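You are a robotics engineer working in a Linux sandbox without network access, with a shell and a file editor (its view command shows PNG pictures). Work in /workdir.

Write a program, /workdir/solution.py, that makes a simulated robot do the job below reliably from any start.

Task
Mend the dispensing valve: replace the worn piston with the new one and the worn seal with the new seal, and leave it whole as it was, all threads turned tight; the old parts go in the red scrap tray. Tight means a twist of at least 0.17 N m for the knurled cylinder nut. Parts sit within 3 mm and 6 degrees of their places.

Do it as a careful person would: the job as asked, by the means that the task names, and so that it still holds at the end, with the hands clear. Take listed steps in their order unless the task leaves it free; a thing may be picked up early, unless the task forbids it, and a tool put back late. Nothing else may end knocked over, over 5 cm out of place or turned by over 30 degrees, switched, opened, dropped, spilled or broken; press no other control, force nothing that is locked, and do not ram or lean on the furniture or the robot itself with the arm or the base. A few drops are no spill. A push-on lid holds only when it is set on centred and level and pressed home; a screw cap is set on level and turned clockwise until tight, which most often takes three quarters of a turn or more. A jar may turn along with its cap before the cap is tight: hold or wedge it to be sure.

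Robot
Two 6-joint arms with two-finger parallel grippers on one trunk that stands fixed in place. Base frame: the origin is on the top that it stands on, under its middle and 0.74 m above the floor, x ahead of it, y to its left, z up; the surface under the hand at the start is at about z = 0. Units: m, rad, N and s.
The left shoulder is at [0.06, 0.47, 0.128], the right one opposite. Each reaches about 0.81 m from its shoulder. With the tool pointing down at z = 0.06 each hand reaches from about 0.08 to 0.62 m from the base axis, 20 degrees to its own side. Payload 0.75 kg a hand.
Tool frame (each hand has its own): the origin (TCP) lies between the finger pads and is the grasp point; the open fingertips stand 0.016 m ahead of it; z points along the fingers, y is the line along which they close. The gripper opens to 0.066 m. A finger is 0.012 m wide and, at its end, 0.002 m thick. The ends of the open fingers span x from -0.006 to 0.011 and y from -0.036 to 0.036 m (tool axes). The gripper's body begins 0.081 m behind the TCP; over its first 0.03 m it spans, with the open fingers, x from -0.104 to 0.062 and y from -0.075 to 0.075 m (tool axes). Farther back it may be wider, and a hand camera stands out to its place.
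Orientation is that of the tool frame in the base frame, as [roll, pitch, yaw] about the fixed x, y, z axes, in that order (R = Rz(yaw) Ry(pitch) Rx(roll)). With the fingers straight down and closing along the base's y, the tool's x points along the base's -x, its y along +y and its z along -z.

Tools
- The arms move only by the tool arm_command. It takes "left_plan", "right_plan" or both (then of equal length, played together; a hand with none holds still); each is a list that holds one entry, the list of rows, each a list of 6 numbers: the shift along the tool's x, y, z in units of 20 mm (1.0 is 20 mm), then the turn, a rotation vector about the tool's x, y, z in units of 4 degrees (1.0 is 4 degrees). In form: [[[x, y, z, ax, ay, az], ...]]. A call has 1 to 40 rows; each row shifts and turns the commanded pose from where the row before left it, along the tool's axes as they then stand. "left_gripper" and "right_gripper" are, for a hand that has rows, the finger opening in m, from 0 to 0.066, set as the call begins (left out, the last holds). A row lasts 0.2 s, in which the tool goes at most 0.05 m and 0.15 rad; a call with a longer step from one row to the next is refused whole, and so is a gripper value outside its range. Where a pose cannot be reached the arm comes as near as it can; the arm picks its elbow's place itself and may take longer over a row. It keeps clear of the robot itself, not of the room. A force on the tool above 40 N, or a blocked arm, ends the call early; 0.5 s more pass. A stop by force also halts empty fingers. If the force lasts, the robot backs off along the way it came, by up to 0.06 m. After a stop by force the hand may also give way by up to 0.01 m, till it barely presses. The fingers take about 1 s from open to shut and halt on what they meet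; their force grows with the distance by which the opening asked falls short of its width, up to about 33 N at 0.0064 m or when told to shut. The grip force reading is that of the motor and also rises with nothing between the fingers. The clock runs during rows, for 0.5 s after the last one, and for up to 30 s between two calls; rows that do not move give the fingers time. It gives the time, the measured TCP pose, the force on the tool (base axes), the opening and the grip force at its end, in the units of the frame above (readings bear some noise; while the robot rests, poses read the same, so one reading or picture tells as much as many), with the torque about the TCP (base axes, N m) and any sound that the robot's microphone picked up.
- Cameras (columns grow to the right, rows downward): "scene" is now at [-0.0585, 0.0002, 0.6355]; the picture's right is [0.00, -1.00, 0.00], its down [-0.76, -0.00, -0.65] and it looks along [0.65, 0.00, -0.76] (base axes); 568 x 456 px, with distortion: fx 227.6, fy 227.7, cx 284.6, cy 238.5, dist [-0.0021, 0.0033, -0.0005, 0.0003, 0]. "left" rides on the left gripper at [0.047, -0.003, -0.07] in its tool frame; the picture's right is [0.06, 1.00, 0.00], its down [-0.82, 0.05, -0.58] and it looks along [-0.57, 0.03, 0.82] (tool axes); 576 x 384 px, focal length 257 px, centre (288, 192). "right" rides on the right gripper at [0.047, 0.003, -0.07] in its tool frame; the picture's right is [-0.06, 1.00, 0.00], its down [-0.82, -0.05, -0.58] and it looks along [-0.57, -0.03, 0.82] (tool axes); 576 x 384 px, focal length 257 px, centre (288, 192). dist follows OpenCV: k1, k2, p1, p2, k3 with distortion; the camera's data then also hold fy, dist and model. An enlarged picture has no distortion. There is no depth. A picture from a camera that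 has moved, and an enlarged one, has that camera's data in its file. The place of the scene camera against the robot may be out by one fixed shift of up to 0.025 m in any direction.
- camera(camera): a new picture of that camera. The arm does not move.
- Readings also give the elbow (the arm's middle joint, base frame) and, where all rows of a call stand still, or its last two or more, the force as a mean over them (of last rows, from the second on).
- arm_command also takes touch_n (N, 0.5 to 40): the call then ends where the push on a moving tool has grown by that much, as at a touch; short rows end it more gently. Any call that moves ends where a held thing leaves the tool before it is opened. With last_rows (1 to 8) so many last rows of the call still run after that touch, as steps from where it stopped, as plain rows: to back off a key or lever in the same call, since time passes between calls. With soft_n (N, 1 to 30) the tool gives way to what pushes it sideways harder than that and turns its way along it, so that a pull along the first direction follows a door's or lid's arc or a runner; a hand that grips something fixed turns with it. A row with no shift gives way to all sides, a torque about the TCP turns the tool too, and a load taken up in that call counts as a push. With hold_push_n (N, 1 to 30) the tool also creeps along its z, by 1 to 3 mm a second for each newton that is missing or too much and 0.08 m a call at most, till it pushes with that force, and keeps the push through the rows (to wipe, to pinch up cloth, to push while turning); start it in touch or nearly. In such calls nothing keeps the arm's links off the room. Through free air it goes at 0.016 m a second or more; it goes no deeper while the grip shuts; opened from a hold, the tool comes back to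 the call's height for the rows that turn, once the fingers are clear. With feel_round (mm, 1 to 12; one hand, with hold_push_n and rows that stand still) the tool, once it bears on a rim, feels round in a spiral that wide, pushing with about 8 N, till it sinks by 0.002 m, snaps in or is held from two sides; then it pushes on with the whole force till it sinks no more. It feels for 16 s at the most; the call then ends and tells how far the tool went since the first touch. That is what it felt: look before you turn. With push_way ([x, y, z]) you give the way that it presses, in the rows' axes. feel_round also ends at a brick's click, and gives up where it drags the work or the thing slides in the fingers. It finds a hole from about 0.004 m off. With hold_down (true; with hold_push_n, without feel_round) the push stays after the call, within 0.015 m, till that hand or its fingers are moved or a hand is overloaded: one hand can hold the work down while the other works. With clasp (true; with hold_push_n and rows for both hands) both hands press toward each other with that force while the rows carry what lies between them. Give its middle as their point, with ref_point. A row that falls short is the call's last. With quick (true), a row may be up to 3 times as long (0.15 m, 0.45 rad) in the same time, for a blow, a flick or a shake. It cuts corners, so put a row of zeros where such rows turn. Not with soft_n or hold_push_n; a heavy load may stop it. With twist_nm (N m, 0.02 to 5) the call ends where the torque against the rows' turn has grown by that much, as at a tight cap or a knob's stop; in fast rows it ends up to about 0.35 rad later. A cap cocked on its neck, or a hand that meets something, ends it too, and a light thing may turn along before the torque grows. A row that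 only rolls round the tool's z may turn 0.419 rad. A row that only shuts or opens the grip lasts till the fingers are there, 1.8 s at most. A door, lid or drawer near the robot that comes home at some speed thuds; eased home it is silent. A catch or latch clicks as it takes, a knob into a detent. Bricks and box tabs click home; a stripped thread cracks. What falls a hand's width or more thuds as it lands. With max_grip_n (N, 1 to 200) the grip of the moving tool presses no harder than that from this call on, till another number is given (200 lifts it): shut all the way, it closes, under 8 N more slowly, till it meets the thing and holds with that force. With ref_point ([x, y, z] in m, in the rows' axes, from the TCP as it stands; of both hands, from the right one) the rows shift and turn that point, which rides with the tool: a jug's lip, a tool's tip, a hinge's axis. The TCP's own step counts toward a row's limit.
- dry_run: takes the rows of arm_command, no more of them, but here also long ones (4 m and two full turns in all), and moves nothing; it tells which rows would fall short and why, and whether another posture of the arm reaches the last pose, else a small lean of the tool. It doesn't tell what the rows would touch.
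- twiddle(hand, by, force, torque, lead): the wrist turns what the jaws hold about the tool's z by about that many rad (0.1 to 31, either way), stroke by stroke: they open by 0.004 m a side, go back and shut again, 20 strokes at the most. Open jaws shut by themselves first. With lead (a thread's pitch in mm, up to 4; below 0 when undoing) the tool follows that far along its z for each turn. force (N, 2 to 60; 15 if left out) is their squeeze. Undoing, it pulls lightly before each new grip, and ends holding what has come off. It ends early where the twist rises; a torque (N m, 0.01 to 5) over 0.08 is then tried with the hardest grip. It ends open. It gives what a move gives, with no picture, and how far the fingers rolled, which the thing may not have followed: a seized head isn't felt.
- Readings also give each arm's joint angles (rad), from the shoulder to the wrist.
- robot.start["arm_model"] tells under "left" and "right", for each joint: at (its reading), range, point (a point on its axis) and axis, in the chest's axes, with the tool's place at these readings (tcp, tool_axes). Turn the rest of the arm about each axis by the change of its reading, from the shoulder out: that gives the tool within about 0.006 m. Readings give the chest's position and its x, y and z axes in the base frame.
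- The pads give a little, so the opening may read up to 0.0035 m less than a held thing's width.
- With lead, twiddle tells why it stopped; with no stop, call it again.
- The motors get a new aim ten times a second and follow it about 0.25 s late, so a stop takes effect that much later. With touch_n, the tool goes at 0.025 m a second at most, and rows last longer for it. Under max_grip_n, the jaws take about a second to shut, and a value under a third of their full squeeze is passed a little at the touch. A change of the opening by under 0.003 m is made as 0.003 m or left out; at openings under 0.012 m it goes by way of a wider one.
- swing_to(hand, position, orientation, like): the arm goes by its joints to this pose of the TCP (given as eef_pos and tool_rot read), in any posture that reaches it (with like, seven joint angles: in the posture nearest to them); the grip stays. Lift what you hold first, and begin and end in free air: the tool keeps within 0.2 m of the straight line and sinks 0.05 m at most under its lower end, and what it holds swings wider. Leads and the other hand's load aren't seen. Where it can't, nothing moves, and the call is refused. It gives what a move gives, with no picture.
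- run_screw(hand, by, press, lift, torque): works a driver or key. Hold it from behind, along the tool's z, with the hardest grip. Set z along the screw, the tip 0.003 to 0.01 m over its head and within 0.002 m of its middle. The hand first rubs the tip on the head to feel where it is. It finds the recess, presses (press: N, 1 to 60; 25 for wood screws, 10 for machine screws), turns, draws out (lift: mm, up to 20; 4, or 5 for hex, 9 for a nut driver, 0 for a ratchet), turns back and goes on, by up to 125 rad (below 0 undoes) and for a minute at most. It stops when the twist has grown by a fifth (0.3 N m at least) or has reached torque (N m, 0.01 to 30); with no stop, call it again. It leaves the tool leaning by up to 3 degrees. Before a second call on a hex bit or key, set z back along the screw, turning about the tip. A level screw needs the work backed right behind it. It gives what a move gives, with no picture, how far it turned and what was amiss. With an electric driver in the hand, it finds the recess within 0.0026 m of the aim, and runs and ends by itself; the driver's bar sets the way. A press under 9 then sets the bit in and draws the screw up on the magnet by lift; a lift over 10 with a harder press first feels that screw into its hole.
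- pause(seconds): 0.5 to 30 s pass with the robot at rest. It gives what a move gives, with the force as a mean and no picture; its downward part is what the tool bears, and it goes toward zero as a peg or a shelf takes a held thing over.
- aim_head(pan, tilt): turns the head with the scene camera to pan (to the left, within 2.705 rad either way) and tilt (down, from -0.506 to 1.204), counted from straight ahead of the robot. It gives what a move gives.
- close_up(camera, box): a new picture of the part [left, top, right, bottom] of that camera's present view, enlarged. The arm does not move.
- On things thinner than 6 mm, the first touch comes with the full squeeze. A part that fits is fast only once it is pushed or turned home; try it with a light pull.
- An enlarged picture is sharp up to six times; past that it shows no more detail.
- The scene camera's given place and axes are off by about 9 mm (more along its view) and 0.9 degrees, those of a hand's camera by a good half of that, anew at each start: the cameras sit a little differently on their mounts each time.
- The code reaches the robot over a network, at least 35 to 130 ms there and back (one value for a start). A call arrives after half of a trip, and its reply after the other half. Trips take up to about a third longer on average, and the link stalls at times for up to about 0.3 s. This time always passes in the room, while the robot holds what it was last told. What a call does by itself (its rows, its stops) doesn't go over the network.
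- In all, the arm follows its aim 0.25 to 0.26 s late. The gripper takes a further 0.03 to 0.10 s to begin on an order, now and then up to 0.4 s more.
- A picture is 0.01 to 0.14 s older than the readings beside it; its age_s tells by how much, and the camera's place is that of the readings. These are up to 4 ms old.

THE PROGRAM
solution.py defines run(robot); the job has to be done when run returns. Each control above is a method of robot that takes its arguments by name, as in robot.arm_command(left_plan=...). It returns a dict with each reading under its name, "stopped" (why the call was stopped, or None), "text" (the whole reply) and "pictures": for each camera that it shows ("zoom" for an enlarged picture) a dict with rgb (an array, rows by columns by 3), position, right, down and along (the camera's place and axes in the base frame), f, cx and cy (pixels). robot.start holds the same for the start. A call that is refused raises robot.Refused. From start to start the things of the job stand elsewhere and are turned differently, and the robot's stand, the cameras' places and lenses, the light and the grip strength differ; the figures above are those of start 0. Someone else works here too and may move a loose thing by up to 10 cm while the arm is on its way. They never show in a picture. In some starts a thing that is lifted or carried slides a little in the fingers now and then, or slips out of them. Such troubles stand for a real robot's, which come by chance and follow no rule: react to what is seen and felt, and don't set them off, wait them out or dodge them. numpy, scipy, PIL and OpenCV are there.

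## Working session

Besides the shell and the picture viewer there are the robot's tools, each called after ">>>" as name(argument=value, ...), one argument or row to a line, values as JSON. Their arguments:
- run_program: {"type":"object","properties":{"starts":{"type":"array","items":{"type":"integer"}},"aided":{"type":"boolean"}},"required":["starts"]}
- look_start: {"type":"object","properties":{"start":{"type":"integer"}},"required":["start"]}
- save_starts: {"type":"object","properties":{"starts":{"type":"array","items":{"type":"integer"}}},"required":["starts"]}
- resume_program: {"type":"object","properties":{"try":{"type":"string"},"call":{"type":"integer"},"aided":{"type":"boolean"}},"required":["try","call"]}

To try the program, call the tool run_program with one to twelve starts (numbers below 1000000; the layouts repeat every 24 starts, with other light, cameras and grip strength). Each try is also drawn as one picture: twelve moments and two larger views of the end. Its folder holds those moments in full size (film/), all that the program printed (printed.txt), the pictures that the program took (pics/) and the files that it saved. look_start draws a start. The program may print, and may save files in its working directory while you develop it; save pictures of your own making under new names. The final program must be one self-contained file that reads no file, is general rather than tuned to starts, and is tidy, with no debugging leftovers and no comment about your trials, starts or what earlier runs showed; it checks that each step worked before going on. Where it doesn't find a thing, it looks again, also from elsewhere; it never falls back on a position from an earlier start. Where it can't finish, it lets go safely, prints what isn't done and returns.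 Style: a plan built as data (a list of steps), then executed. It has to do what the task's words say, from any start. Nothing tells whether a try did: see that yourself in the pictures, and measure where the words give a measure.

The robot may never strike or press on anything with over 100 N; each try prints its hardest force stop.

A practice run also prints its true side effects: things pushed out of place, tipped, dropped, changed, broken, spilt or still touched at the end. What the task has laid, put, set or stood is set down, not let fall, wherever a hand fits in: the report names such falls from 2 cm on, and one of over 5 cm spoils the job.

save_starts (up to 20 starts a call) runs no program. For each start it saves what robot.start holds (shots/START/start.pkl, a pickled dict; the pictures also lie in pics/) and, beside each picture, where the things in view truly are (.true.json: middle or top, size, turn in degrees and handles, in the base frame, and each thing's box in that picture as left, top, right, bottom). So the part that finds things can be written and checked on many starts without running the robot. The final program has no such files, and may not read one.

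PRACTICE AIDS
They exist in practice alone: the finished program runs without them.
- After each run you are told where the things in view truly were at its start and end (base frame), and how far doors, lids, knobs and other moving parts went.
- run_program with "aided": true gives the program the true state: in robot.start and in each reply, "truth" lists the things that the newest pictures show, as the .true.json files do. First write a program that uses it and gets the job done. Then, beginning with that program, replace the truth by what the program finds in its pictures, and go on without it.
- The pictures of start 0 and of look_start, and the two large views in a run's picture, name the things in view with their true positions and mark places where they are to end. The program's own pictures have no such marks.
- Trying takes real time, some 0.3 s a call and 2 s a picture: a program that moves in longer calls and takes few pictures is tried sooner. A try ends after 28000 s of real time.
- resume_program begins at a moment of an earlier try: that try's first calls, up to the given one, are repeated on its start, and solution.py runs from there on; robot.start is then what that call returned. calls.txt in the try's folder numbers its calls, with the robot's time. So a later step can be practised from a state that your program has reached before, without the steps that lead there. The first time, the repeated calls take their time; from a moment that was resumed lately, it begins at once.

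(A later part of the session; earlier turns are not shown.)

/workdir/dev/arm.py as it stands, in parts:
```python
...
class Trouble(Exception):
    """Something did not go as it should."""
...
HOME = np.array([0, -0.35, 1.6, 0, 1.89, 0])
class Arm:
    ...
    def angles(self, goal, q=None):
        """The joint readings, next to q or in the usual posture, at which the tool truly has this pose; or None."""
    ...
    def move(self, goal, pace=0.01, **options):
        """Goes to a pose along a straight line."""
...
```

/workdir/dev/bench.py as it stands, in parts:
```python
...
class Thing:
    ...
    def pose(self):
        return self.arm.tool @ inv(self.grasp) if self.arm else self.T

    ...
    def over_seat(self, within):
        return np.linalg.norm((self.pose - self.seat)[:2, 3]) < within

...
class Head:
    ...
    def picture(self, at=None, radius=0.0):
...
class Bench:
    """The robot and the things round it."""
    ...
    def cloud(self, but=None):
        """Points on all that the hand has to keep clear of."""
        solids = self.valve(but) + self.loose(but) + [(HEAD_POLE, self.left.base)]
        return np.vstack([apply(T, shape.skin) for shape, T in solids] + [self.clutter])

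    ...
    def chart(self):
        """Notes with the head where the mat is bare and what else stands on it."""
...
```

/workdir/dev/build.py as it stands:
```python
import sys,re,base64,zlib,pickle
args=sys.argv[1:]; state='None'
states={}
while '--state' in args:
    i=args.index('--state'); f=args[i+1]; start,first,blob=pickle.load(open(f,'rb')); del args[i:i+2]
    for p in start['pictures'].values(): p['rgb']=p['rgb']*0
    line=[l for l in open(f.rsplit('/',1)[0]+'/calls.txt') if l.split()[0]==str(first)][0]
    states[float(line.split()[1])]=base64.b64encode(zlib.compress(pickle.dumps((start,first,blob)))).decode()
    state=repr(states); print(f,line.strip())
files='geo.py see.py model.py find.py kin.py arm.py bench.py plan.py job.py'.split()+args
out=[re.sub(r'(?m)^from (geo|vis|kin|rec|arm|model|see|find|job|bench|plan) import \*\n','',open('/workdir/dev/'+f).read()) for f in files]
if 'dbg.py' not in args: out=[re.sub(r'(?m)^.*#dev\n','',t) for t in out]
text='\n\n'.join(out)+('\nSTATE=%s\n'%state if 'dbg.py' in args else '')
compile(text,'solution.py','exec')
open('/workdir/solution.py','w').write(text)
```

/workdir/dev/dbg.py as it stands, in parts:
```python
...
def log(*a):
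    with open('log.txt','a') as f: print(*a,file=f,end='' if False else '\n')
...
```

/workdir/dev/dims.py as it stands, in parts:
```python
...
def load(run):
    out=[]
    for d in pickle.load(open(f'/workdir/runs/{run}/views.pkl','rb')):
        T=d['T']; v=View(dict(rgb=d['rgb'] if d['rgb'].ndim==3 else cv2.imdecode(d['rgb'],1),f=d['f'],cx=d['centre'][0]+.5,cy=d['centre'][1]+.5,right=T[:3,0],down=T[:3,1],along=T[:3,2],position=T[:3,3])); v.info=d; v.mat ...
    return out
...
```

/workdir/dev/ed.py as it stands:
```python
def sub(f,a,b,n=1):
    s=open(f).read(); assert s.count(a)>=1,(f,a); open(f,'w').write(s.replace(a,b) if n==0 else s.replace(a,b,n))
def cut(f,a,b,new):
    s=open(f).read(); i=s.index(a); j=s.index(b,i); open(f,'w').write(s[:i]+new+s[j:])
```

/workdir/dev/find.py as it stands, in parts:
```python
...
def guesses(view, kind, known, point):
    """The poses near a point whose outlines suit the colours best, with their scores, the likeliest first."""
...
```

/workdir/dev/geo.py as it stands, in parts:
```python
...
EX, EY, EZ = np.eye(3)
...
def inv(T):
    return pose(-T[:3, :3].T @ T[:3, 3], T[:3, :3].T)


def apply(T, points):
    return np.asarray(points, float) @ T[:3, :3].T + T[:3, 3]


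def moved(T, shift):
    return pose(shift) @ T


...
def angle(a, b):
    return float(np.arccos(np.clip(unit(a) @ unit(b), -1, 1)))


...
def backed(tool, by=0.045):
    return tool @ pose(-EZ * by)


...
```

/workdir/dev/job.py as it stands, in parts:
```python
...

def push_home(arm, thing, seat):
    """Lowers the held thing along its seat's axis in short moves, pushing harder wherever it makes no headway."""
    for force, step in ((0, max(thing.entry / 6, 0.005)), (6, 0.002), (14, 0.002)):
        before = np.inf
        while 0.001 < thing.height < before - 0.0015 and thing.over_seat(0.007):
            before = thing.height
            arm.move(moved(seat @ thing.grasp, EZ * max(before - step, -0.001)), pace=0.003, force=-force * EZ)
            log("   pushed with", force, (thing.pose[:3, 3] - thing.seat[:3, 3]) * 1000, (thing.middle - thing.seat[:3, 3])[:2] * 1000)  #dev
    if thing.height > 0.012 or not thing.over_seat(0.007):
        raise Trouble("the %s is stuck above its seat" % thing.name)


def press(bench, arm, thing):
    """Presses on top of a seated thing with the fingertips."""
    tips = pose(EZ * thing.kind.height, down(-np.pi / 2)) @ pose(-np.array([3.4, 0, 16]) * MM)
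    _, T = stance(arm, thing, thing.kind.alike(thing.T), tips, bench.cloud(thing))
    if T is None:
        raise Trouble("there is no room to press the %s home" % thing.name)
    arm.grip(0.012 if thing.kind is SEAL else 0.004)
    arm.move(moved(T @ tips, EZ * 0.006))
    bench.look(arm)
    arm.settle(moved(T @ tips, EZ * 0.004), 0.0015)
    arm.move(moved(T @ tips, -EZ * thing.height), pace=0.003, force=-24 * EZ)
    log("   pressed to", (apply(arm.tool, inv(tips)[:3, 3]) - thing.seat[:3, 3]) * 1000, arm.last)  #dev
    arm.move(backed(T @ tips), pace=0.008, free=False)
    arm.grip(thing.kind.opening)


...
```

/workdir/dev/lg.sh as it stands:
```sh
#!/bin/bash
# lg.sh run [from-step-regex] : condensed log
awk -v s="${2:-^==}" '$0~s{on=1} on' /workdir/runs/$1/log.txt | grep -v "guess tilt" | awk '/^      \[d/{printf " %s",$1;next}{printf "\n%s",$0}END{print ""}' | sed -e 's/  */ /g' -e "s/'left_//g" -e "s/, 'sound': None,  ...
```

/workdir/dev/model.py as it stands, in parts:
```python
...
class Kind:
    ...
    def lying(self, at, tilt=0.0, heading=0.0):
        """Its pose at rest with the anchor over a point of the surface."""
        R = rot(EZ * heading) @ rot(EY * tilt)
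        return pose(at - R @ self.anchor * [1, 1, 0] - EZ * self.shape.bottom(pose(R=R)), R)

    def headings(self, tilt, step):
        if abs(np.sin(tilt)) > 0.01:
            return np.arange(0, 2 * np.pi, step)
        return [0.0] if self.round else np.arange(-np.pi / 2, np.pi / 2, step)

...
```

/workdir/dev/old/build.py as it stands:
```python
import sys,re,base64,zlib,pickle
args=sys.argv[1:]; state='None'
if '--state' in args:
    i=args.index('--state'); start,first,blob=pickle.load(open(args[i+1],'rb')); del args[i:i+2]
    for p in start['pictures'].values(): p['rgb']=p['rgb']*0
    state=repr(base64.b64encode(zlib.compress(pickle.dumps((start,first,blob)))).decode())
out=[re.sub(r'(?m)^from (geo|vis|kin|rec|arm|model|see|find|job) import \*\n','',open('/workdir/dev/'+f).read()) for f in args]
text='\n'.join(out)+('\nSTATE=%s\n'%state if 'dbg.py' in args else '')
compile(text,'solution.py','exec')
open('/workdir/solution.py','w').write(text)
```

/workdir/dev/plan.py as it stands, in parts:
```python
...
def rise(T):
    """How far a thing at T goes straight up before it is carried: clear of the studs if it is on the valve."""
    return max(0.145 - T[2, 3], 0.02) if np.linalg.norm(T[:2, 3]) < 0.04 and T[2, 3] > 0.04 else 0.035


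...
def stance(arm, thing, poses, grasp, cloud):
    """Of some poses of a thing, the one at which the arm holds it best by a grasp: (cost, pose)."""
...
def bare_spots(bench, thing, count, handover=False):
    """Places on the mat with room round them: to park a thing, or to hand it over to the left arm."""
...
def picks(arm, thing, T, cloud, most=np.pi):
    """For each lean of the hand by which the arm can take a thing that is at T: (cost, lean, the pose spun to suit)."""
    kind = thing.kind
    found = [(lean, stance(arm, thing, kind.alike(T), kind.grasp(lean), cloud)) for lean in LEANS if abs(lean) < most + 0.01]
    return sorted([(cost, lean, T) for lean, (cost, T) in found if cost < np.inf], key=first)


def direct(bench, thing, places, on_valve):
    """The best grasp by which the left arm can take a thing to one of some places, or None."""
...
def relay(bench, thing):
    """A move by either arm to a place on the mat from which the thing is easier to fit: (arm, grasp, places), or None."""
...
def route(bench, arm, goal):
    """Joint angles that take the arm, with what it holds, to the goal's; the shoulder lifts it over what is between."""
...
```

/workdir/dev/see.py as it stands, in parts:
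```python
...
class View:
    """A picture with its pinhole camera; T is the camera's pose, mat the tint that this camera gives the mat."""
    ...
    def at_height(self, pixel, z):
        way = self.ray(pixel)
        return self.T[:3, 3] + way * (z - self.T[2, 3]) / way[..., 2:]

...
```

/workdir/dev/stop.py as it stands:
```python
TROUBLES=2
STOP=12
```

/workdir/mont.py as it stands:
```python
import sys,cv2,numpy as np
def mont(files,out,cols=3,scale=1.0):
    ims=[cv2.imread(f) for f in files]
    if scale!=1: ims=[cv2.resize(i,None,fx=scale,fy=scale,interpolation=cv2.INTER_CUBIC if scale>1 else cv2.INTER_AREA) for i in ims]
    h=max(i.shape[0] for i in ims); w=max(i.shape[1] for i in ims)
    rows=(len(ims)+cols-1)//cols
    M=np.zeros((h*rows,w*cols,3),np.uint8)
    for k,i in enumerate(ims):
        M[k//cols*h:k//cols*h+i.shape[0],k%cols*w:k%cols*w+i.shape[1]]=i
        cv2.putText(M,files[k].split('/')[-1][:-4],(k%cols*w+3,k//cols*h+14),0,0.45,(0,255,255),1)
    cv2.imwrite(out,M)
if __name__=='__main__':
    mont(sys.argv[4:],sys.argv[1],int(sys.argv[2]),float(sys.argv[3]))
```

```bash
cd /workdir/dev; grep -h -A2 "lowered to" ../runs/0{19,2[0-6]}*/log.txt | grep -E "lowered|move" | cut -c1-120 | head -40; python3 - <<'E'
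from ed import *
cut('job.py','def push_home(','def press(','''def push_home(arm, thing, seat):
    """Lowers the held thing along its seat's axis in short moves, pushing harder whenever it makes little headway."""
    force = 0
    while thing.height > 0.001 and force < 30 and thing.over_seat(0.007):
        before = thing.height
        step = min(0.004 if force else max(thing.entry / 6, 0.005), before + 0.001)
        arm.move(moved(seat @ thing.grasp, EZ * (before - step)), pace=0.003, force=-force * EZ)
        log("   pushed with", force, (thing.pose[:3, 3] - thing.seat[:3, 3]) * 1000, (thing.middle - thing.seat[:3, 3])[:2] * 1000)  #dev
        force += 7 * (before - thing.height < step / 2)
    if thing.height > 0.012 or not thing.over_seat(0.007):
        raise Trouble("the %s is stuck above its seat" % thing.name)


''')
E
grep -n -A14 "def push_home" job.py; python3 build.py dbg.py stop.py --state ../runs/026_start33/ck_s11_328.pkl
```

```text
   lowered to [-0.21 -0.7   3.69]
    move t 458 miss [-0.01  0.44 -1.08 -2.76 -0.81 -1.19] w 0.0205 F [1.1, -3.1, 8.9]
   lowered to [ 0.22 -1.01  7.51]
    move t 516 miss [-0.2   0.2  -0.29 -0.89 -1.11 -0.49] w 0.0324 F [3.3, -5.7, 12.3]
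   lowered to [ 0.43  0.14 -0.68]
    move t 559 miss [ 1.28 -0.12 -2.98  3.06 -1.17 -0.56] w 0.0335 F [1.3, -2.5, -1.5]
   lowered to [-0.94  0.18  0.18]
    move t 598 miss [-0.04 -0.68  2.02 -6.77 -2.94 -1.03] w 0.0618 F [1.3, -2.5, -2.1]
   lowered to [ 0.63 -1.2   7.63]
    move t 530 miss [-0.16  0.08  0.73  1.   -0.35 -0.36] w 0.0204 F [-0.1, -2.2, 14.5]
   lowered to [ 0.95 -0.36  6.34]
    move t 435 miss [-0.57  0.23 -1.09 -0.73  0.1  -1.69] w 0.0207 F [-0.6, 2.1, 7.0]
   lowered to [0.68 0.32 7.96]
    move t 542 miss [-0.07  0.05  0.53 -3.17 -1.   -0.89] w 0.0322 F [2.8, -6.9, 16.9]
   lowered to [-0.1  -0.23  0.26]
    move t 598 miss [-0.11  0.42  0.86 -0.87 -0.72  3.48] w 0.0330 F [-3.0, 3.9, -6.0]
   lowered to [ 0.4  -0.26  0.23]
    move t 634 miss [ -0.47  -0.02   3.44 -10.28  -5.81   0.9 ] w 0.0619 F [-0.7, 1.8, -4.0]
   lowered to [ 0.3  -0.71  7.74]
    move t 456 miss [-0.41  0.68  0.37  1.43  1.1   0.08] w 0.0209 F [0.9, -2.1, 12.9]
   lowered to [-0.11 -0.91  5.65]
    move t 560 miss [-0.25  0.19 -0.89 -2.63 -1.35  0.04] w 0.0204 F [0.4, 0.0, 10.6]
   lowered to [-0.96 -9.13 21.14]
    move t 708 miss [-0.03 -0.36  0.85 -4.64  1.68  4.57] w 0.0322 F [-0.7, 3.1, 13.0]
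   lowered to [ 0.82 -8.44 20.29]
    move t 775 miss [-0.04 -0.07  0.75 -4.36 -1.64 -0.16] w 0.0322 F [1.9, 3.3, 15.4]
247:def push_home(arm, thing, seat):
248-    """Lowers the held thing along its seat's axis in short moves, pushing harder whenever it makes little headway."""
249-    force = 0
250-    while thing.height > 0.001 and force < 30 and thing.over_seat(0.007):
251-        before = thing.height
252-        step = min(0.004 if force else max(thing.entry / 6, 0.005), before + 0.001)
253-        arm.move(moved(seat @ thing.grasp, EZ * (before - step)), pace=0.003, force=-force * EZ)
254-        log("   pushed with", force, (thing.pose[:3, 3] - thing.seat[:3, 3]) * 1000, (thing.middle - thing.seat[:3, 3])[:2] * 1000)  #dev
255-        force += 7 * (before - thing.height < step / 2)
256-    if thing.height > 0.012 or not thing.over_seat(0.007):
257-        raise Trouble("the %s is stuck above its seat" % thing.name)
258-
259-
260-def press(bench, arm, thing):
261-    """Presses on top of a seated thing with the fingertips."""
../runs/026_start33/ck_s11_328.pkl 328 580.8 s close_up
```

>>> resume_program(
  try="026_start33",
  call=328,
)

```text
start 33: the program ran to its end; ended at 744 s after 69 calls; force stops 0; side effects: none; picture: runs/029_start33/film.png
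truly, at the start (base frame, m): new seal middle [0.222, 0.202, 0.011], turned 42.0 degrees; new piston middle [0.275, 0.013, 0.024], turned 100.0 degrees; blue air cylinder middle [0.25, 0.1, 0.098], turned -90.0 degrees; knurled cylinder nut middle [0.25, 0.129, 0.131], turned -90.0 degrees; knurled cylinder nut middle [0.25, 0.071, 0.131], turned -90.0 degrees; scrap top [0.25, 0.365, 0.004], turned -90.0 degrees; red scrap tray middle [0.25, 0.365, 0.014], turned -90.0 degrees; manifold bar middle [0.222, -0.55, 0.035], turned -90.0 degrees; knurled coil nut middle [0.385, -0.416, 0.007], turned -90.0 degrees; blue valve coil middle [0.293, -0.335, 0.016], turned -90.0 degrees; knurled coil nut middle [0.385, -0.358, 0.007], turned -90.0 degrees; black valve coil middle [0.201, -0.335, 0.016], turned -90.0 degrees; valve island leaflet middle [0.559, -0.55, 0.133], turned -90.0 degrees; black valve coil middle [0.293, -0.273, 0.016], turned -90.0 degrees; knurled coil nut middle [0.385, -0.3, 0.007], turned -90.0 degrees; valve leaflet middle [0.518, 0.099, 0.133], turned -84.0 degrees
truly, at the end (base frame, m): new seal middle [0.25, 0.1, 0.073], turned -122.0 degrees; new piston middle [0.25, 0.101, 0.079], turned 46.0 degrees; yellow return spring middle [0.149, 0.1, 0.01], turned -45.0 degrees; blue air cylinder middle [0.01, 0.199, 0.026], turned -90.0 degrees; knurled cylinder nut middle [0.11, 0.158, 0.007], turned -153.0 degrees; worn piston middle [0.25, 0.352, 0.017], turned 47.0 degrees; worn seal middle [0.213, 0.362, 0.015], turned 105.0 degrees; scrap top [0.251, 0.364, 0.004], turned -90.0 degrees; piston holder middle [0.35, -0.035, 0.019], turned -90.0 degrees; red scrap tray middle [0.251, 0.364, 0.014], turned -90.0 degrees; valve leaflet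 middle [0.524, 0.099, 0.133], turned -85.0 degrees; manifold bar middle [0.222, -0.55, 0.035], turned -90.0 degrees; knurled coil nut middle [0.385, -0.416, 0.007], turned -90.0 degrees; blue valve coil middle [0.293, -0.335, 0.016], turned -90.0 degrees; knurled coil nut middle [0.385, -0.358, 0.007], turned -90.0 degrees; black valve coil middle [0.201, -0.335, 0.016], turned -90.0 degrees
```

```bash
cd /workdir/dev; W=130 ./lg.sh 029_start33 | grep -E "sunk|pushed|TROUBLE|sight|pressed" | tail -24
```

```text
 sight new piston sure 1.04 [ 0.47 0.96 -0.88] [d002]
 sight new piston sure 1.12 [-1.13 0.36 0.29] [d006] [d007]
 sight new piston sure 1.02 [ 2.28 -2.58 -0.38] [d008]
 sight new piston sure 0.83 [-0.21 -0.19 -0.57] [d012] [d013]
 sight new piston sure 0.91 [-0.44 0.51 -0.55] [d014]
 sunk to [-1.01 0.86 28.72] entry 34.0 tilt [ 16.57 -16.75]
 pushed with 0 [-0.12 -0.81 26.42] [ 0.06 -0.5 ]
 pushed with 7 [-0.57 -0.42 23.12] [-0.39 -0.24]
 pushed with 7 [-0.75 -1.38 22.68] [-0.69 -1.01]
 pushed with 14 [-0.69 -0.34 21.17] [-0.8 -0.12]
 pushed with 21 [-0.79 2.09 16.28] [-0.6 2.11]
 pushed with 21 [-0.65 1.27 12.49] [-0.84 1.4 ]
 pushed with 21 [-0.46 0.68 7.6 ] [-0.45 0.63]
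 pushed with 21 [-0.27 0.84 3.6 ] [-0.24 1.05]
 pushed with 21 [-0.16 0.45 -2.09] [-0.25 0.47]
```

```bash
cd /workdir/dev
time python3 t16.py 11 23; python3 - <<'E'
import json
for s in range(24):
    T={}
    for c in ('scene','left','right'):
        for t in json.load(open(f'../shots/{s}/pics/000_{c}.true.json'))['things']: T[t['name']]=t
    v=T['blue air cylinder']['centre']
    print(s,v[:2],*[(n[4:],[round(x,3) for x in T[n]['centre'][:2]],T[n]['tilt']) if n in T else None for n in ('new seal','new piston')])
E
```

```text
start 11    new seal relay | l lean 15 slant 15 yaw -91 room 11 q6 -0.7 -> [-280.  140.] tilt 0 l lean 15 slant 15 yaw -105 room 30 q6 0.1 rows 32
   new seal seat | l lean 0 slant 0 yaw -120 room 30 q6 -0.2 -> [0. 0.] tilt 0 l lean 0 slant 0 yaw -90 room 14 q6 -0.4 rows 19
   new piston NO PLAN
t 19
start 23    new piston the left arm has no free way
   new piston relay | l lean 120 slant 16 yaw 14 room 16 q6 1.8 -> [-300.  120.] tilt 90 l lean 120 slant 30 yaw 30 room 18 q6 1.4 rows 0
   new piston seat | l lean 45 slant 45 yaw 30 room 16 q6 2.8 -> [0. 0.] tilt 0 l lean 45 slant 45 yaw 75 room 12 q6 1.3 rows 21
t 21
0 [0.3, 0.05] ('seal', [0.4, 0.055], 0) ('piston', [0.194, -0.207], 135)
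1 [0.3, 0.05] ('seal', [0.459, 0.02], 0) ('piston', [0.177, -0.088], 0)
2 [0.25, 0.15] ('seal', [0.162, -0.014], 0) ('piston', [0.038, 0.143], 136)
3 [0.3, 0.05] ('seal', [0.329, -0.226], 0) ('piston', [0.372, 0.138], 0)
4 [0.3, 0.05] ('seal', [0.26, -0.095], 0) ('piston', [0.229, -0.01], 0)
5 [0.3, 0.05] ('seal', [0.195, 0.091], 0) ('piston', [0.481, -0.107], 0)
6 [0.3, 0.05] ('seal', [0.412, 0.054], 0) ('piston', [0.179, -0.05], 90)
7 [0.3, 0.05] ('seal', [0.25, -0.181], 0) ('piston', [0.189, 0.026], 0)
8 [0.25, 0.1] ('seal', [0.268, -0.01], 0) ('piston', [0.205, -0.001], 0)
9 [0.25, 0.1] ('seal', [0.222, 0.202], 0) ('piston', [0.275, 0.013], 135)
10 [0.3, 0.05] ('seal', [0.408, 0.033], 0) ('piston', [0.302, -0.093], 0)
11 [0.25, 0.05] ('seal', [0.384, -0.017], 0) ('piston', [0.118, -0.053], 136)
12 [0.3, 0.05] ('seal', [0.319, 0.178], 0) ('piston', [0.234, -0.035], 0)
13 [0.3, 0.15] ('seal', [0.218, -0.111], 0) ('piston', [0.174, -0.007], 136)
14 [0.3, 0.05] ('seal', [0.372, 0.053], 0) ('piston', [0.205, 0.116], 0)
15 [0.3, 0.05] ('seal', [0.175, 0.023], 0) ('piston', [0.339, 0.186], 0)
16 [0.3, 0.05] ('seal', [0.172, 0.162], 0) ('piston', [0.379, 0.006], 0)
17 [0.3, 0.1] ('seal', [0.186, 0.082], 0) ('piston', [0.382, 0.155], 0)
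18 [0.3, 0.05] ('seal', [0.343, 0.169], 0) ('piston', [0.484, -0.095], 0)
19 [0.25, 0.1] ('seal', [0.278, -0.044], 0) ('piston', [0.295, -0.123], 0)
20 [0.3, 0.05] ('seal', [0.14, 0.063], 0) ('piston', [0.264, 0.19], 136)
21 [0.3, 0.05] ('seal', [0.414, 0.118], 0) ('piston', [0.331, -0.149], 0)
22 [0.3, 0.1] ('seal', [0.327, -0.091], 0) ('piston', [0.331, -0.043], 0)
23 [0.25, 0.1] ('seal', [0.151, 0.076], 0) ('piston', [0.175, -0.076], 136)
real	0m40.066s
user	0m39.694s
sys	0m0.109s
```

```bash
cd /workdir; python3 - <<'E'
import cv2,json,numpy as np
ims=[]
for s in (11,23,2,13):
    im=cv2.imread(f'shots/{s}/pics/000_scene.png')
    t=[t for t in json.load(open(f'shots/{s}/pics/000_scene.true.json'))['things'] if t['name']=='new piston'][0]
    print(s,t)
    ims.append(cv2.resize(im[180:420,160:420],None,fx=2,fy=2,interpolation=cv2.INTER_CUBIC))
cv2.imwrite('pics/a.png',np.vstack([np.hstack(ims[:2]),np.hstack(ims[2:])]))
E
cat dev/geo.py
```

```text
11 {'name': 'new piston', 'centre': [0.118, -0.053, 0.025], 'size': [0.033, 0.033, 0.058], 'yaw': -109.0, 'tilt': 136, 'foot_top_z': [-0.013, 0.062], 'box': [338, 234, 356, 252]}
23 {'name': 'new piston', 'centre': [0.175, -0.076, 0.025], 'size': [0.033, 0.033, 0.058], 'yaw': -119.0, 'tilt': 136, 'foot_top_z': [-0.013, 0.062], 'box': [376, 289, 391, 304]}
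2 {'name': 'new piston', 'centre': [0.038, 0.143, 0.025], 'size': [0.033, 0.033, 0.058], 'yaw': -120.0, 'tilt': 136, 'foot_top_z': [-0.013, 0.062], 'box': [270, 315, 285, 332]}
13 {'name': 'new piston', 'centre': [0.174, -0.007, 0.025], 'size': [0.033, 0.033, 0.058], 'yaw': -124.0, 'tilt': 136, 'foot_top_z': [-0.008, 0.057], 'box': [366, 249, 384, 272]}
from functools import cached_property, lru_cache

import cv2
import numpy as np
from scipy.spatial import ConvexHull, cKDTree
from scipy.spatial.transform import Rotation

MM = 0.001
EX, EY, EZ = np.eye(3)


# ---------------------------------------------------------------- poses

def first(items):
    return items[0]


def unit(v):
    v = np.asarray(v, float)
    return v / np.maximum(np.linalg.norm(v, axis=-1, keepdims=True), 1e-12)


def rot(vector):
    return Rotation.from_rotvec(vector).as_matrix()


def rotvec(R):
    return Rotation.from_matrix(R[:3, :3]).as_rotvec()


def pose(p=(0, 0, 0), R=None):
    T = np.eye(4)
    T[:3, 3] = p
    if R is not None:
        T[:3, :3] = R
    return T


def inv(T):
    return pose(-T[:3, :3].T @ T[:3, 3], T[:3, :3].T)


def apply(T, points):
    return np.asarray(points, float) @ T[:3, :3].T + T[:3, 3]


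def moved(T, shift):
    return pose(shift) @ T


def nudged(T, step):
    """T shifted by step[:3] and turned about its own origin by step[3:], in the outer axes."""
    return pose(T[:3, 3] + step[:3], rot(step[3:]) @ T[:3, :3])


def gap(T, goal):
    """The step for which nudged(T, step) is the goal."""
    return np.r_[goal[:3, 3] - T[:3, 3], rotvec(goal[:3, :3] @ T[:3, :3].T)]


def swing(a, b):
    """The least rotation that turns direction a into direction b."""
    a, b = unit(a), unit(b)
    axis = np.cross(a, b)
    if np.linalg.norm(axis) < 1e-9:
        axis = np.cross(a, EX if abs(a[0]) < 0.9 else EY)
    return rot(unit(axis) * np.arccos(np.clip(a @ b, -1, 1)))


def angle(a, b):
    return float(np.arccos(np.clip(unit(a) @ unit(b), -1, 1)))


def down(yaw):
    """Tool axes with the fingers straight down; at yaw 0 they close along the base's y."""
    return rot(EZ * yaw) @ np.diag([-1.0, 1.0, -1.0])


def backed(tool, by=0.045):
    return tool @ pose(-EZ * by)


def spun(T, turn):
    return T @ pose(R=rot(EZ * turn))
```

View /workdir/pics/a.png

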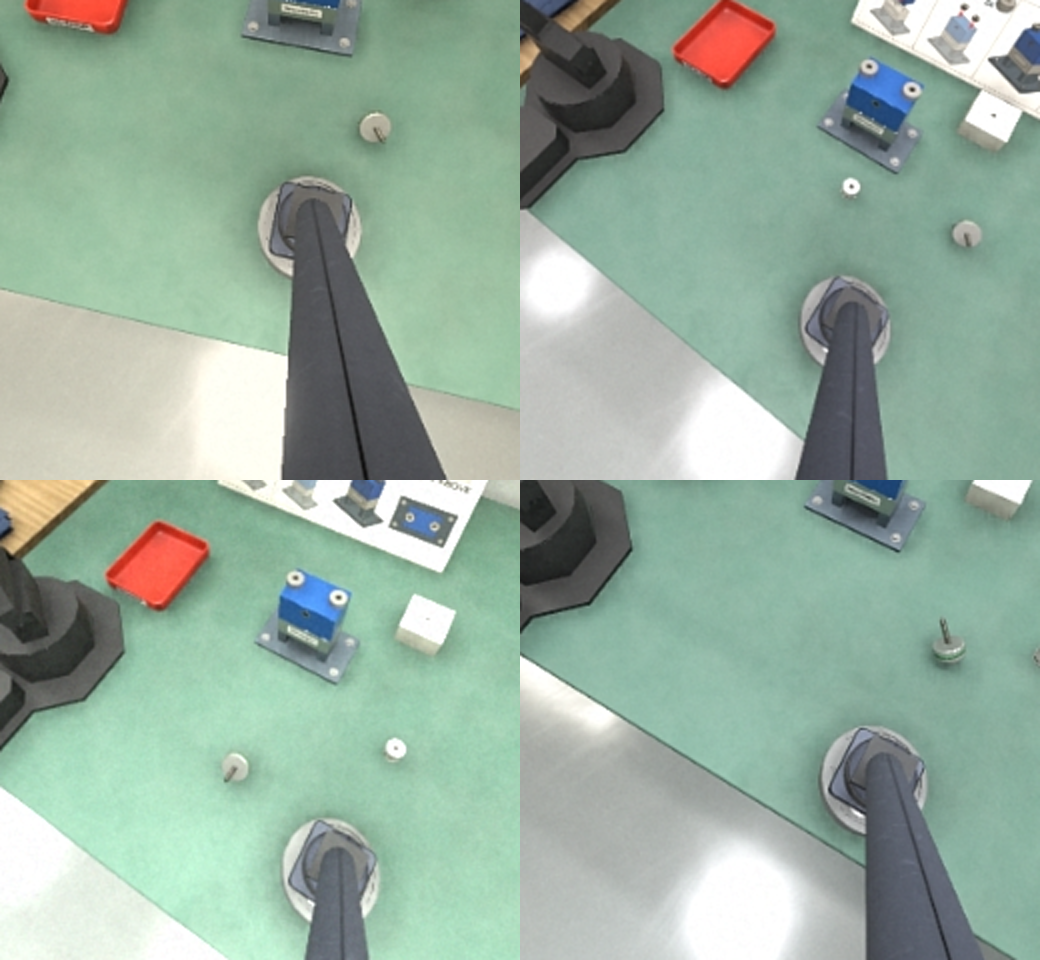

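```bash
cd /workdir/dev; cat > t25.py <<'E'
"""offline planner test: new piston at all headings. usage: t25.py STARTS"""
import pickle,json,time,sys,builtins
builtins.log=lambda *a:0; builtins.keep=lambda *a,**k:0
from plan import *
np.set_printoptions(precision=0,suppress=True,linewidth=200)
class R: pass
def setup(s):
    r=R(); r.start=pickle.load(open(f'../shots/{s}/start.pkl','rb')); b=Bench(r); T={}
    for c in ('scene','left','right'):
        for t in json.load(open(f'../shots/{s}/pics/000_{c}.true.json'))['things']: T[t['name']]=t
    V=pose(np.array(T['blue air cylinder']['centre'])*[1,1,0])
    for a in b.arms: a.valve=V; a.calibrated=True; a.q=HOME
    b.head.fix=inv(V); b.things['tray'].T=pose([0,.265,0]); b.things['holder'].T=pose([.1,-.135,0])
    pic=r.start['pictures']['scene']; b.head.picture=lambda *a:View(pic,inv(V)@View(pic).T,b.head.mat)
    for n in ('new seal','new piston'):
        t=T[n]; k=b.things[n].kind; tilt=np.radians({135:136}.get(t['tilt'],t['tilt']))
        at=(np.array(t['centre'])-V[:3,3])*[1,1,0]; head=0
        if tilt:
            view=b.head.picture(); view.T=view.T
            box=np.array(t['box']); p=view.at_height((box[:2]+box[2:])/2,0.025)
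            G=[g for _,g in guesses(view,k,[],p) if abs(angle(g[:3,2],EZ)-tilt)<0.05]
            head=np.arctan2(G[0][1,2],G[0][0,2]) if G else 0
        b.things[n].T=k.lying(at,tilt,head); b.things[n].info=(at,tilt,head)
    b.chart(); return b
def go(b,name,what):
    th=b.things[name]; out=''
    for k in range(5):
        places={'park':parking_places,'tray':tray_places,'seat':seat_places}[what](b,th)
        w=direct(b,th,places,what=='seat' or th.seated); final=w is not None
        if final: arm,G=b.left,w
        else:
            w=relay(b,th)
            if w is None: return out+'NOPLAN'
            arm,G,places=w
        T=th.T; cost,P=stance(arm,th,places,G,b.cloud(th))
        if P is None: return out+'NOPLACE'
        try:
            arm.width=th.kind.opening; arm.q=route(b,arm,arm.angles(backed(T@G)))[-1]; arm.width=th.kind.width
            arm.q=arm.angles(moved(T@G,EZ*rise(T))); th.arm,th.grasp,th.seated=arm,G,False
            route(b,arm,arm.angles(moved(P@G,EZ*rise(P))))
            th.arm=None; th.T=P; arm.q=arm.angles(backed(P@G)); arm.width=th.kind.opening; route(b,arm,HOME)
        except Trouble as e: out+='NOWAY'
        th.arm=None; arm.q=arm.angles(backed(P@G)) if arm is b.left else HOME
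        out+='%s%.0f%s'%(arm.side[0],np.degrees(angle(G[:3,2],-EZ)),'' if final else '>%.0f '%np.degrees(angle(P[:3,2],EZ)))
        th.T=P; th.seated=final and what=='seat'
        if final: return out
    return out+'LOOP'
def prefix(b):
    return [go(b,n,'park') for n in ('left nut','right nut','cylinder','spring')]+[go(b,n,'tray') for n in ('worn piston','worn seal')]+[go(b,'new seal','seat')]
if __name__=='__main__':
  for s in map(int,sys.argv[1:]):
    b=setup(s); p=prefix(b); th=b.things['new piston']; at,tilt,head=th.info
    print('start',s,'head %.1f'%head,p[-1],end=': '); t0=time.time()
    for h in head+np.arange(6)*np.pi/3:
        th.T,th.seated=th.kind.lying(at,tilt,h),False
        for a in b.arms: a.q=HOME
        print(go(b,'new piston','seat'),end=' | ')
    print('t %.0f'%(time.time()-t0))
E
(python3 t25.py 11 2 0 9 > /tmp/a.txt &  python3 t25.py 23 13 20 6 > /tmp/b.txt; wait); cat /tmp/a.txt /tmp/b.txt
```

```text
Traceback (most recent call last):
  File "/workdir/dev/t25.py", line 52, in <module>
    b=setup(s); p=prefix(b); th=b.things['new piston']; at,tilt,head=th.info
  File "/workdir/dev/t25.py", line 20, in setup
    box=np.array(t['box']); p=view.at_height((box[:2]+box[2:])/2,0.025)
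                 ~^^^^^^^
KeyError: 'box'
Traceback (most recent call last):
  File "/workdir/dev/t25.py", line 52, in <module>
    b=setup(s); p=prefix(b); th=b.things['new piston']; at,tilt,head=th.info
  File "/workdir/dev/t25.py", line 20, in setup
    box=np.array(t['box']); p=view.at_height((box[:2]+box[2:])/2,0.025)
                 ~^^^^^^^
KeyError: 'box'
```

```bash
cd /workdir/dev; sed -i "s/box=np.array(t\['box'\]); p=view.at_height((box\[:2\]+box\[2:\])\/2,0.025)/p=candidates(view,k,[],at,0.04)[0]/" t25.py; (python3 t25.py 11 2 0 9 > /tmp/a.txt 2>&1 &  python3 t25.py 23 13 20 6 > /tmp/b.txt 2>&1; wait); cat /tmp/a.txt /tmp/b.txt
```

```text
start 11 head -0.7 l15>0 l0: NOWAYl135>90 l45 | NOPLAN | NOPLAN | NOWAYl135>136 l105>66 l30 | NOPLAN | NOPLAN | t 20
start 2 head 0.9 l0: Traceback (most recent call last):
  File "/workdir/dev/t25.py", line 57, in <module>
    print(go(b,'new piston','seat'),end=' | ')
          ~~^^^^^^^^^^^^^^^^^^^^^^^
  File "/workdir/dev/t25.py", line 40, in go
    route(b,arm,arm.angles(moved(P@G,EZ*rise(P))))
    ~~~~~^^^^^^^^^^^^^^^^^^^^^^^^^^^^^^^^^^^^^^^^^
  File "/workdir/dev/plan.py", line 170, in route
    ends = list(tops(goal))
  File "/workdir/dev/plan.py", line 161, in tops
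    need, below = min(space(q) / 2, 0.008), q
                      ~~~~~^^^
  File "/workdir/dev/plan.py", line 149, in space
    tool = arm.tool_at(q, arm.errors)
  File "/workdir/dev/arm.py", line 56, in tool_at
    return nudged(self.frame(errors) @ self.chain.forward(self.bent(q, errors))[0], errors[12:])
                                                          ~~~~~~~~~^^^^^^^^^^^
  File "/workdir/dev/arm.py", line 47, in bent
    T, J = self.chain.forward(q)
           ~~~~~~~~~~~~~~~~~~^^^
  File "/workdir/dev/kin.py", line 23, in forward
    for axis, point, turn in zip(self.axes, self.points, q - self.rest):
                                                         ~~^~~~~~~~~~~
TypeError: unsupported operand type(s) for -: 'NoneType' and 'float'
start 23 head -0.7 l0: Traceback (most recent call last):
  File "/workdir/dev/t25.py", line 57, in <module>
    print(go(b,'new piston','seat'),end=' | ')
          ~~^^^^^^^^^^^^^^^^^^^^^^^
  File "/workdir/dev/t25.py", line 40, in go
    route(b,arm,arm.angles(moved(P@G,EZ*rise(P))))
    ~~~~~^^^^^^^^^^^^^^^^^^^^^^^^^^^^^^^^^^^^^^^^^
  File "/workdir/dev/plan.py", line 170, in route
    ends = list(tops(goal))
  File "/workdir/dev/plan.py", line 161, in tops
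    need, below = min(space(q) / 2, 0.008), q
                      ~~~~~^^^
  File "/workdir/dev/plan.py", line 149, in space
    tool = arm.tool_at(q, arm.errors)
  File "/workdir/dev/arm.py", line 56, in tool_at
    return nudged(self.frame(errors) @ self.chain.forward(self.bent(q, errors))[0], errors[12:])
                                                          ~~~~~~~~~^^^^^^^^^^^
  File "/workdir/dev/arm.py", line 47, in bent
    T, J = self.chain.forward(q)
           ~~~~~~~~~~~~~~~~~~^^^
  File "/workdir/dev/kin.py", line 23, in forward
    for axis, point, turn in zip(self.axes, self.points, q - self.rest):
                                                         ~~^~~~~~~~~~~
TypeError: unsupported operand type(s) for -: 'NoneType' and 'float'
```

```bash
cd /workdir/dev; cat > t26.py <<'E'
from t25 import *
s=int(sys.argv[1]); b=setup(s); prefix(b); th=b.things['new piston']; at,tilt,head=th.info
B=inv(b.left.base)
print({n:apply(B,t.middle)[:2]*1000 for n,t in b.things.items() if not t.seated})
print('spots',[apply(B,p)[:2]*1000 for p in bare_spots(b,th,6,True)])
for h in head+np.arange(6)*np.pi/3:
    th.T=th.kind.lying(at,tilt,h); c=b.cloud(th)
    print('%.1f'%h,[(a.side[0],[(int(round(np.degrees(l))),round(co,2)) for co,l,T in picks(a,th,th.T,c)]) for a in b.arms])
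print(b.left.chain.limits)
E
python3 t26.py 11; python3 - <<'E'
import pickle
s=pickle.load(open('/workdir/shots/11/start.pkl','rb')); print(s['arm_model']['left']['range']); print(s['arm_model']['left']['point'])
E
```

```text
{'left nut': array([250., 190.]), 'right nut': array([330., 170.]), 'cylinder': array([130., 150.]), 'spring': array([410., 150.]), 'worn piston': array([250., 315.]), 'worn seal': array([210., 315.]), 'tray': array([250., 315.]), 'holder': array([350., -85.]), 'new piston': array([118., -53.])}
spots [array([130.,  10.]), array([ 30., 130.]), array([ 30., 190.]), array([-30., 130.]), array([-30., 190.]), array([410., 230.])]
-0.7 [('l', [(-135, np.float64(0.19))]), ('r', [(-120, np.float64(0.24)), (-135, np.float64(0.27)), (-105, np.float64(0.57)), (105, np.float64(0.59)), (90, np.float64(1.11))])]
0.3 [('l', []), ('r', [])]
1.4 [('l', []), ('r', [])]
2.4 [('l', [(135, np.float64(0.31)), (150, np.float64(0.38))]), ('r', [(150, np.float64(0.21)), (135, np.float64(0.39)), (165, np.float64(0.53)), (-165, np.float64(0.54)), (180, np.float64(1.0))])]
3.5 [('l', []), ('r', [])]
4.5 [('l', []), ('r', [])]
[[-3. -2.  0. -3. -2. -3.]
 [ 3.  1.  3.  3.  2.  3.]]
[[-3.05433, 3.05433], [-1.81514, 1.22173], [0.0, 0.0], [0.03491, 3.10669], [-3.05433, 3.05433], [-1.8326, 2.19911], [-3.05433, 3.05433]]
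[[0.06, 0.47, -0.048], [0.06, 0.47, 0.0], [0.06, 0.47, 0.0], [0.0725, 0.4608, 0.3055], [0.2248, 0.3478, 0.369], [0.301, 0.2913, 0.4007], [0.3003, 0.2918, 0.296]]
```

```bash
cd /workdir; cat > solution.py <<'E'
import numpy as np
from scipy.spatial.transform import Rotation as Ro
def run(robot):
    s=robot.start; f=open('out.txt','w')
    p0=np.array(s['left_eef_pos']); R0=Ro.from_euler('xyz',s['left_tool_rot']).as_matrix()
    u=np.array([np.cos(0.6),np.sin(0.6),0])
    for z in (0.025,0.12):
      for yaw in range(-210,120,30):
        R=Ro.from_euler('z',yaw,degrees=True).as_matrix()@np.diag([-1.,1,-1])
        p=u*0.22+[0,0,z]
        Rm=Ro.from_euler('z',yaw/2,degrees=True).as_matrix()@np.diag([-1.,1,-1])
        rows=[np.r_[R0.T@(p-p0)/0.02,np.degrees(Ro.from_matrix(R0.T@Rm).as_rotvec())/4].tolist(),
              np.r_[0,0,0,np.degrees(Ro.from_matrix(Rm.T@R).as_rotvec())/4].tolist()]
        rows+=[np.r_[R.T@(-u*0.005)/0.02,0,0,0].tolist()]*38
        try: t=robot.dry_run(left_plan=[rows])['text']
        except robot.Refused as e: t='REFUSED '+str(e)
        print(z,yaw,'pole dir in tool',np.round(R.T@-u,2),t.replace('\n',' | ')[:400],file=f)
    robot.aim_head(pan=0,tilt=1.2); robot.camera(camera='scene')
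    R=Ro.from_euler('z',-140,degrees=True).as_matrix()@np.diag([-1.,1,-1])@Ro.from_euler('y',50,degrees=True).as_matrix()
    try:
        robot.swing_to(hand='left',position=[0.16,0.16,0.12],orientation=Ro.from_matrix(R).as_euler('xyz').tolist()); robot.camera(camera='left')
    except robot.Refused as e: print(e)
E
```

```text
(no output)
```

>>> run_program(
  starts=[11],
)

```text
start 11: the program ran to its end; ended at 5 s after 26 calls; force stops 0; side effects: none; picture: runs/030_start11/film.png
truly, at the start (base frame, m): new seal middle [0.384, -0.017, 0.011], turned 65.0 degrees; new piston middle [0.118, -0.053, 0.025], turned -109.0 degrees; blue air cylinder middle [0.25, 0.05, 0.098], turned -90.0 degrees; knurled cylinder nut middle [0.25, 0.079, 0.131], turned -90.0 degrees; knurled cylinder nut middle [0.25, 0.021, 0.131], turned -90.0 degrees; scrap top [0.25, 0.315, 0.004], turned -90.0 degrees; piston holder middle [0.35, -0.085, 0.019], turned -90.0 degrees; red scrap tray middle [0.25, 0.315, 0.014], turned -90.0 degrees; valve leaflet middle [0.536, 0.169, 0.133], turned -92.0 degrees; black valve coil middle [0.293, -0.323, 0.016], turned -90.0 degrees; blue valve coil middle [0.201, -0.323, 0.016], turned -90.0 degrees; knurled coil nut middle [0.385, -0.35, 0.007], turned -90.0 degrees; blue valve coil middle [0.293, -0.385, 0.016], turned -90.0 degrees; black valve coil middle [0.201, -0.385, 0.016], turned -90.0 degrees
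truly, at the end (base frame, m): new seal middle [0.384, -0.017, 0.011], turned 65.0 degrees; new piston middle [0.118, -0.053, 0.025], turned -109.0 degrees; blue air cylinder middle [0.25, 0.05, 0.098], turned -90.0 degrees; knurled cylinder nut middle [0.25, 0.079, 0.131], turned -90.0 degrees; knurled cylinder nut middle [0.25, 0.021, 0.131], turned -90.0 degrees; scrap top [0.25, 0.315, 0.004], turned -90.0 degrees; red scrap tray middle [0.25, 0.315, 0.014], turned -90.0 degrees; piston holder middle [0.35, -0.085, 0.019], turned -90.0 degrees; valve leaflet middle [0.536, 0.169, 0.133], turned -92.0 degrees; black valve coil middle [0.293, -0.323, 0.016], turned -90.0 degrees; blue valve coil middle [0.201, -0.323, 0.016], turned -90.0 degrees; knurled coil nut middle [0.385, -0.35, 0.007], turned -90.0 degrees; blue valve coil middle [0.293, -0.385, 0.016], turned -90.0 degrees; black valve coil middle [0.201, -0.385, 0.016], turned -90.0 degrees
```

```bash
cd /workdir/runs/030_start11; cut -c1-260 out.txt; cat printed.txt; ls pics; cd /workdir; python3 mont.py pics/a.png 2 1 runs/030_start11/pics/*_left.png runs/030_start11/pics/0[0-9][1-9]_scene.png
```

```text
0.025 -210 pole dir in tool [-0.43  0.9   0.  ] left hand would fall short: row 26, 27, 28, 29, 30, 31, 32, 33, 34, 35, 36, 37, 38, 39, 40 (row 26: the arm would meet the robot's body; short by 0.004 m and 0.0 rad; no clear posture reaches the last pose from h
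0.025 -180 pole dir in tool [-0.83  0.56  0.  ] left hand would fall short: row 31, 32, 33, 34, 35, 36, 37, 38, 39, 40 (row 31: the arm would meet the robot's body; short by 0.004 m and 0.0 rad; no clear posture reaches the last pose from here)
0.025 -150 pole dir in tool [-1.    0.08  0.  ] left hand would fall short: row 23, 24, 25, 26, 27, 28, 29, 30, 31, 32, 33, 34, 35, 36, 37, 38, 39, 40 (row 23: the arm would meet the robot's body; short by 0.006 m and 0.0 rad; no clear posture reaches the last
0.025 -120 pole dir in tool [-0.9  -0.43  0.  ] left hand would fall short: row 32, 33, 34, 35, 36, 37, 38, 39, 40 (row 32: the arm would meet the robot's body; short by 0.007 m and 0.0 rad; no clear posture reaches the last pose from here)
0.025 -90 pole dir in tool [-0.56 -0.83  0.  ] left hand would fall short: row 27, 28, 29, 30, 31, 32, 33, 34, 35, 36, 37, 38, 39, 40 (row 27: the arm would meet the robot's body; short by 0.005 m and 0.0 rad; no clear posture reaches the last pose from here)
0.025 -60 pole dir in tool [-0.08 -1.    0.  ] left hand would fall short: row 26, 27, 28, 29, 30, 31, 32, 33, 34, 35, 36, 37, 38, 39, 40 (row 26: the arm would meet the robot's body; short by 0.003 m and 0.0 rad; no clear posture reaches the last pose from he
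0.025 -30 pole dir in tool [ 0.43 -0.9   0.  ] left hand would fall short: row 26, 27, 28, 29, 30, 31, 32, 33, 34, 35, 36, 37, 38, 39, 40 (row 26: the arm would meet the robot's body; short by 0.005 m and 0.0 rad; no clear posture reaches the last pose from he
0.025 0 pole dir in tool [ 0.83 -0.56  0.  ] left hand would fall short: row 31, 32, 33, 34, 35, 36, 37, 38, 39, 40 (row 31: the arm would meet the robot's body; short by 0.005 m and 0.0 rad; no clear posture reaches the last pose from here)
0.025 30 pole dir in tool [ 1.   -0.08  0.  ] left hand would fall short: row 30, 31, 32, 33, 34, 35, 36, 37, 38, 39, 40 (row 30: the arm would meet the robot's body; short by 0.004 m and 0.0 rad; no clear posture reaches the last pose from here)
0.025 60 pole dir in tool [0.9  0.43 0.  ] left hand would fall short: row 32, 33, 34, 35, 36, 37, 38, 39, 40 (row 32: the arm would meet the robot's body; short by 0.007 m and 0.0 rad; no clear posture reaches the last pose from here)
0.025 90 pole dir in tool [0.56 0.83 0.  ] left hand would fall short: row 27, 28, 29, 30, 31, 32, 33, 34, 35, 36, 37, 38, 39, 40 (row 27: joint 6 at its end (1 is at the shoulder); short by 0.007 m and 0.017 rad; no clear posture reaches the last pose from he
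0.12 -210 pole dir in tool [-0.43  0.9   0.  ] left hand would fall short: row 36, 37, 38, 39, 40 (row 36: the arm would meet the robot's body; short by 0.006 m and 0.0 rad; no clear posture reaches the last pose from here)
0.12 -180 pole dir in tool [-0.83  0.56  0.  ] left hand would fall short: row 32, 33, 34, 35, 36, 37, 38, 39, 40 (row 32: the arm would meet the robot's body; short by 0.005 m and 0.0 rad; no clear posture reaches the last pose from here; it does with the too
0.12 -150 pole dir in tool [-1.    0.08  0.  ] left hand would fall short: row 28, 29, 30, 31, 32, 33, 34, 35, 36, 37, 38, 39, 40 (row 28: the arm would meet the robot's body; short by 0.004 m and 0.0 rad; no clear posture reaches the last pose from here; it d
0.12 -120 pole dir in tool [-0.9  -0.43  0.  ] left hand would fall short: row 40 (row 40: the arm would meet the robot's body; short by 0.007 m and 0.0 rad; no clear posture reaches the last pose from here; it does with the tool turned by [-0.227, 0.14, 0.0] 
0.12 -90 pole dir in tool [-0.56 -0.83  0.  ] left hand would fall short: row 35, 36, 37, 38, 39, 40 (row 35: the arm would meet the robot's body; short by 0.006 m and 0.0 rad; no clear posture reaches the last pose from here)
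0.12 -60 pole dir in tool [-0.08 -1.    0.  ] left hand would fall short: row 34, 35, 36, 37, 38, 39, 40 (row 34: the arm would meet the robot's body; short by 0.006 m and 0.0 rad; no clear posture reaches the last pose from here)
0.12 -30 pole dir in tool [ 0.43 -0.9   0.  ] left hand would fall short: row 35, 36, 37, 38, 39, 40 (row 35: the arm would meet the robot's body; short by 0.004 m and 0.0 rad; no clear posture reaches the last pose from here)
0.12 0 pole dir in tool [ 0.83 -0.56  0.  ] left hand would fall short: row 38, 39, 40 (row 38: the arm would meet the robot's body; short by 0.005 m and 0.0 rad; no clear posture reaches the last pose from here; it does with the tool turned by [-0.262, 0.0, 0
0.12 30 pole dir in tool [ 1.   -0.08  0.  ] left hand would fall short: row 38, 39, 40 (row 38: the arm would meet the robot's body; short by 0.007 m and 0.0 rad; no clear posture reaches the last pose from here; it does with the tool turned by [-0.122, 0.227
0.12 60 pole dir in tool [0.9  0.43 0.  ] left hand would fall short: row 39, 40 (row 39: the arm would meet the robot's body; short by 0.004 m and 0.0 rad; no clear posture reaches the last pose from here; it does with the tool turned by [-0.244, -0.07, 0.0] 
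0.12 90 pole dir in tool [0.56 0.83 0.  ] left hand would fall short: row 26, 27, 28, 29, 30, 31, 32, 33, 34, 35, 36, 37, 38, 39, 40 (row 26: joint 6 at its end (1 is at the shoulder); short by 0.007 m and 0.017 rad; no clear posture reaches the last pose from
000_left.json
000_left.png
000_right.json
000_right.png
000_scene.json
000_scene.png
024_scene.json
024_scene.png
026_left.json
026_left.png
```

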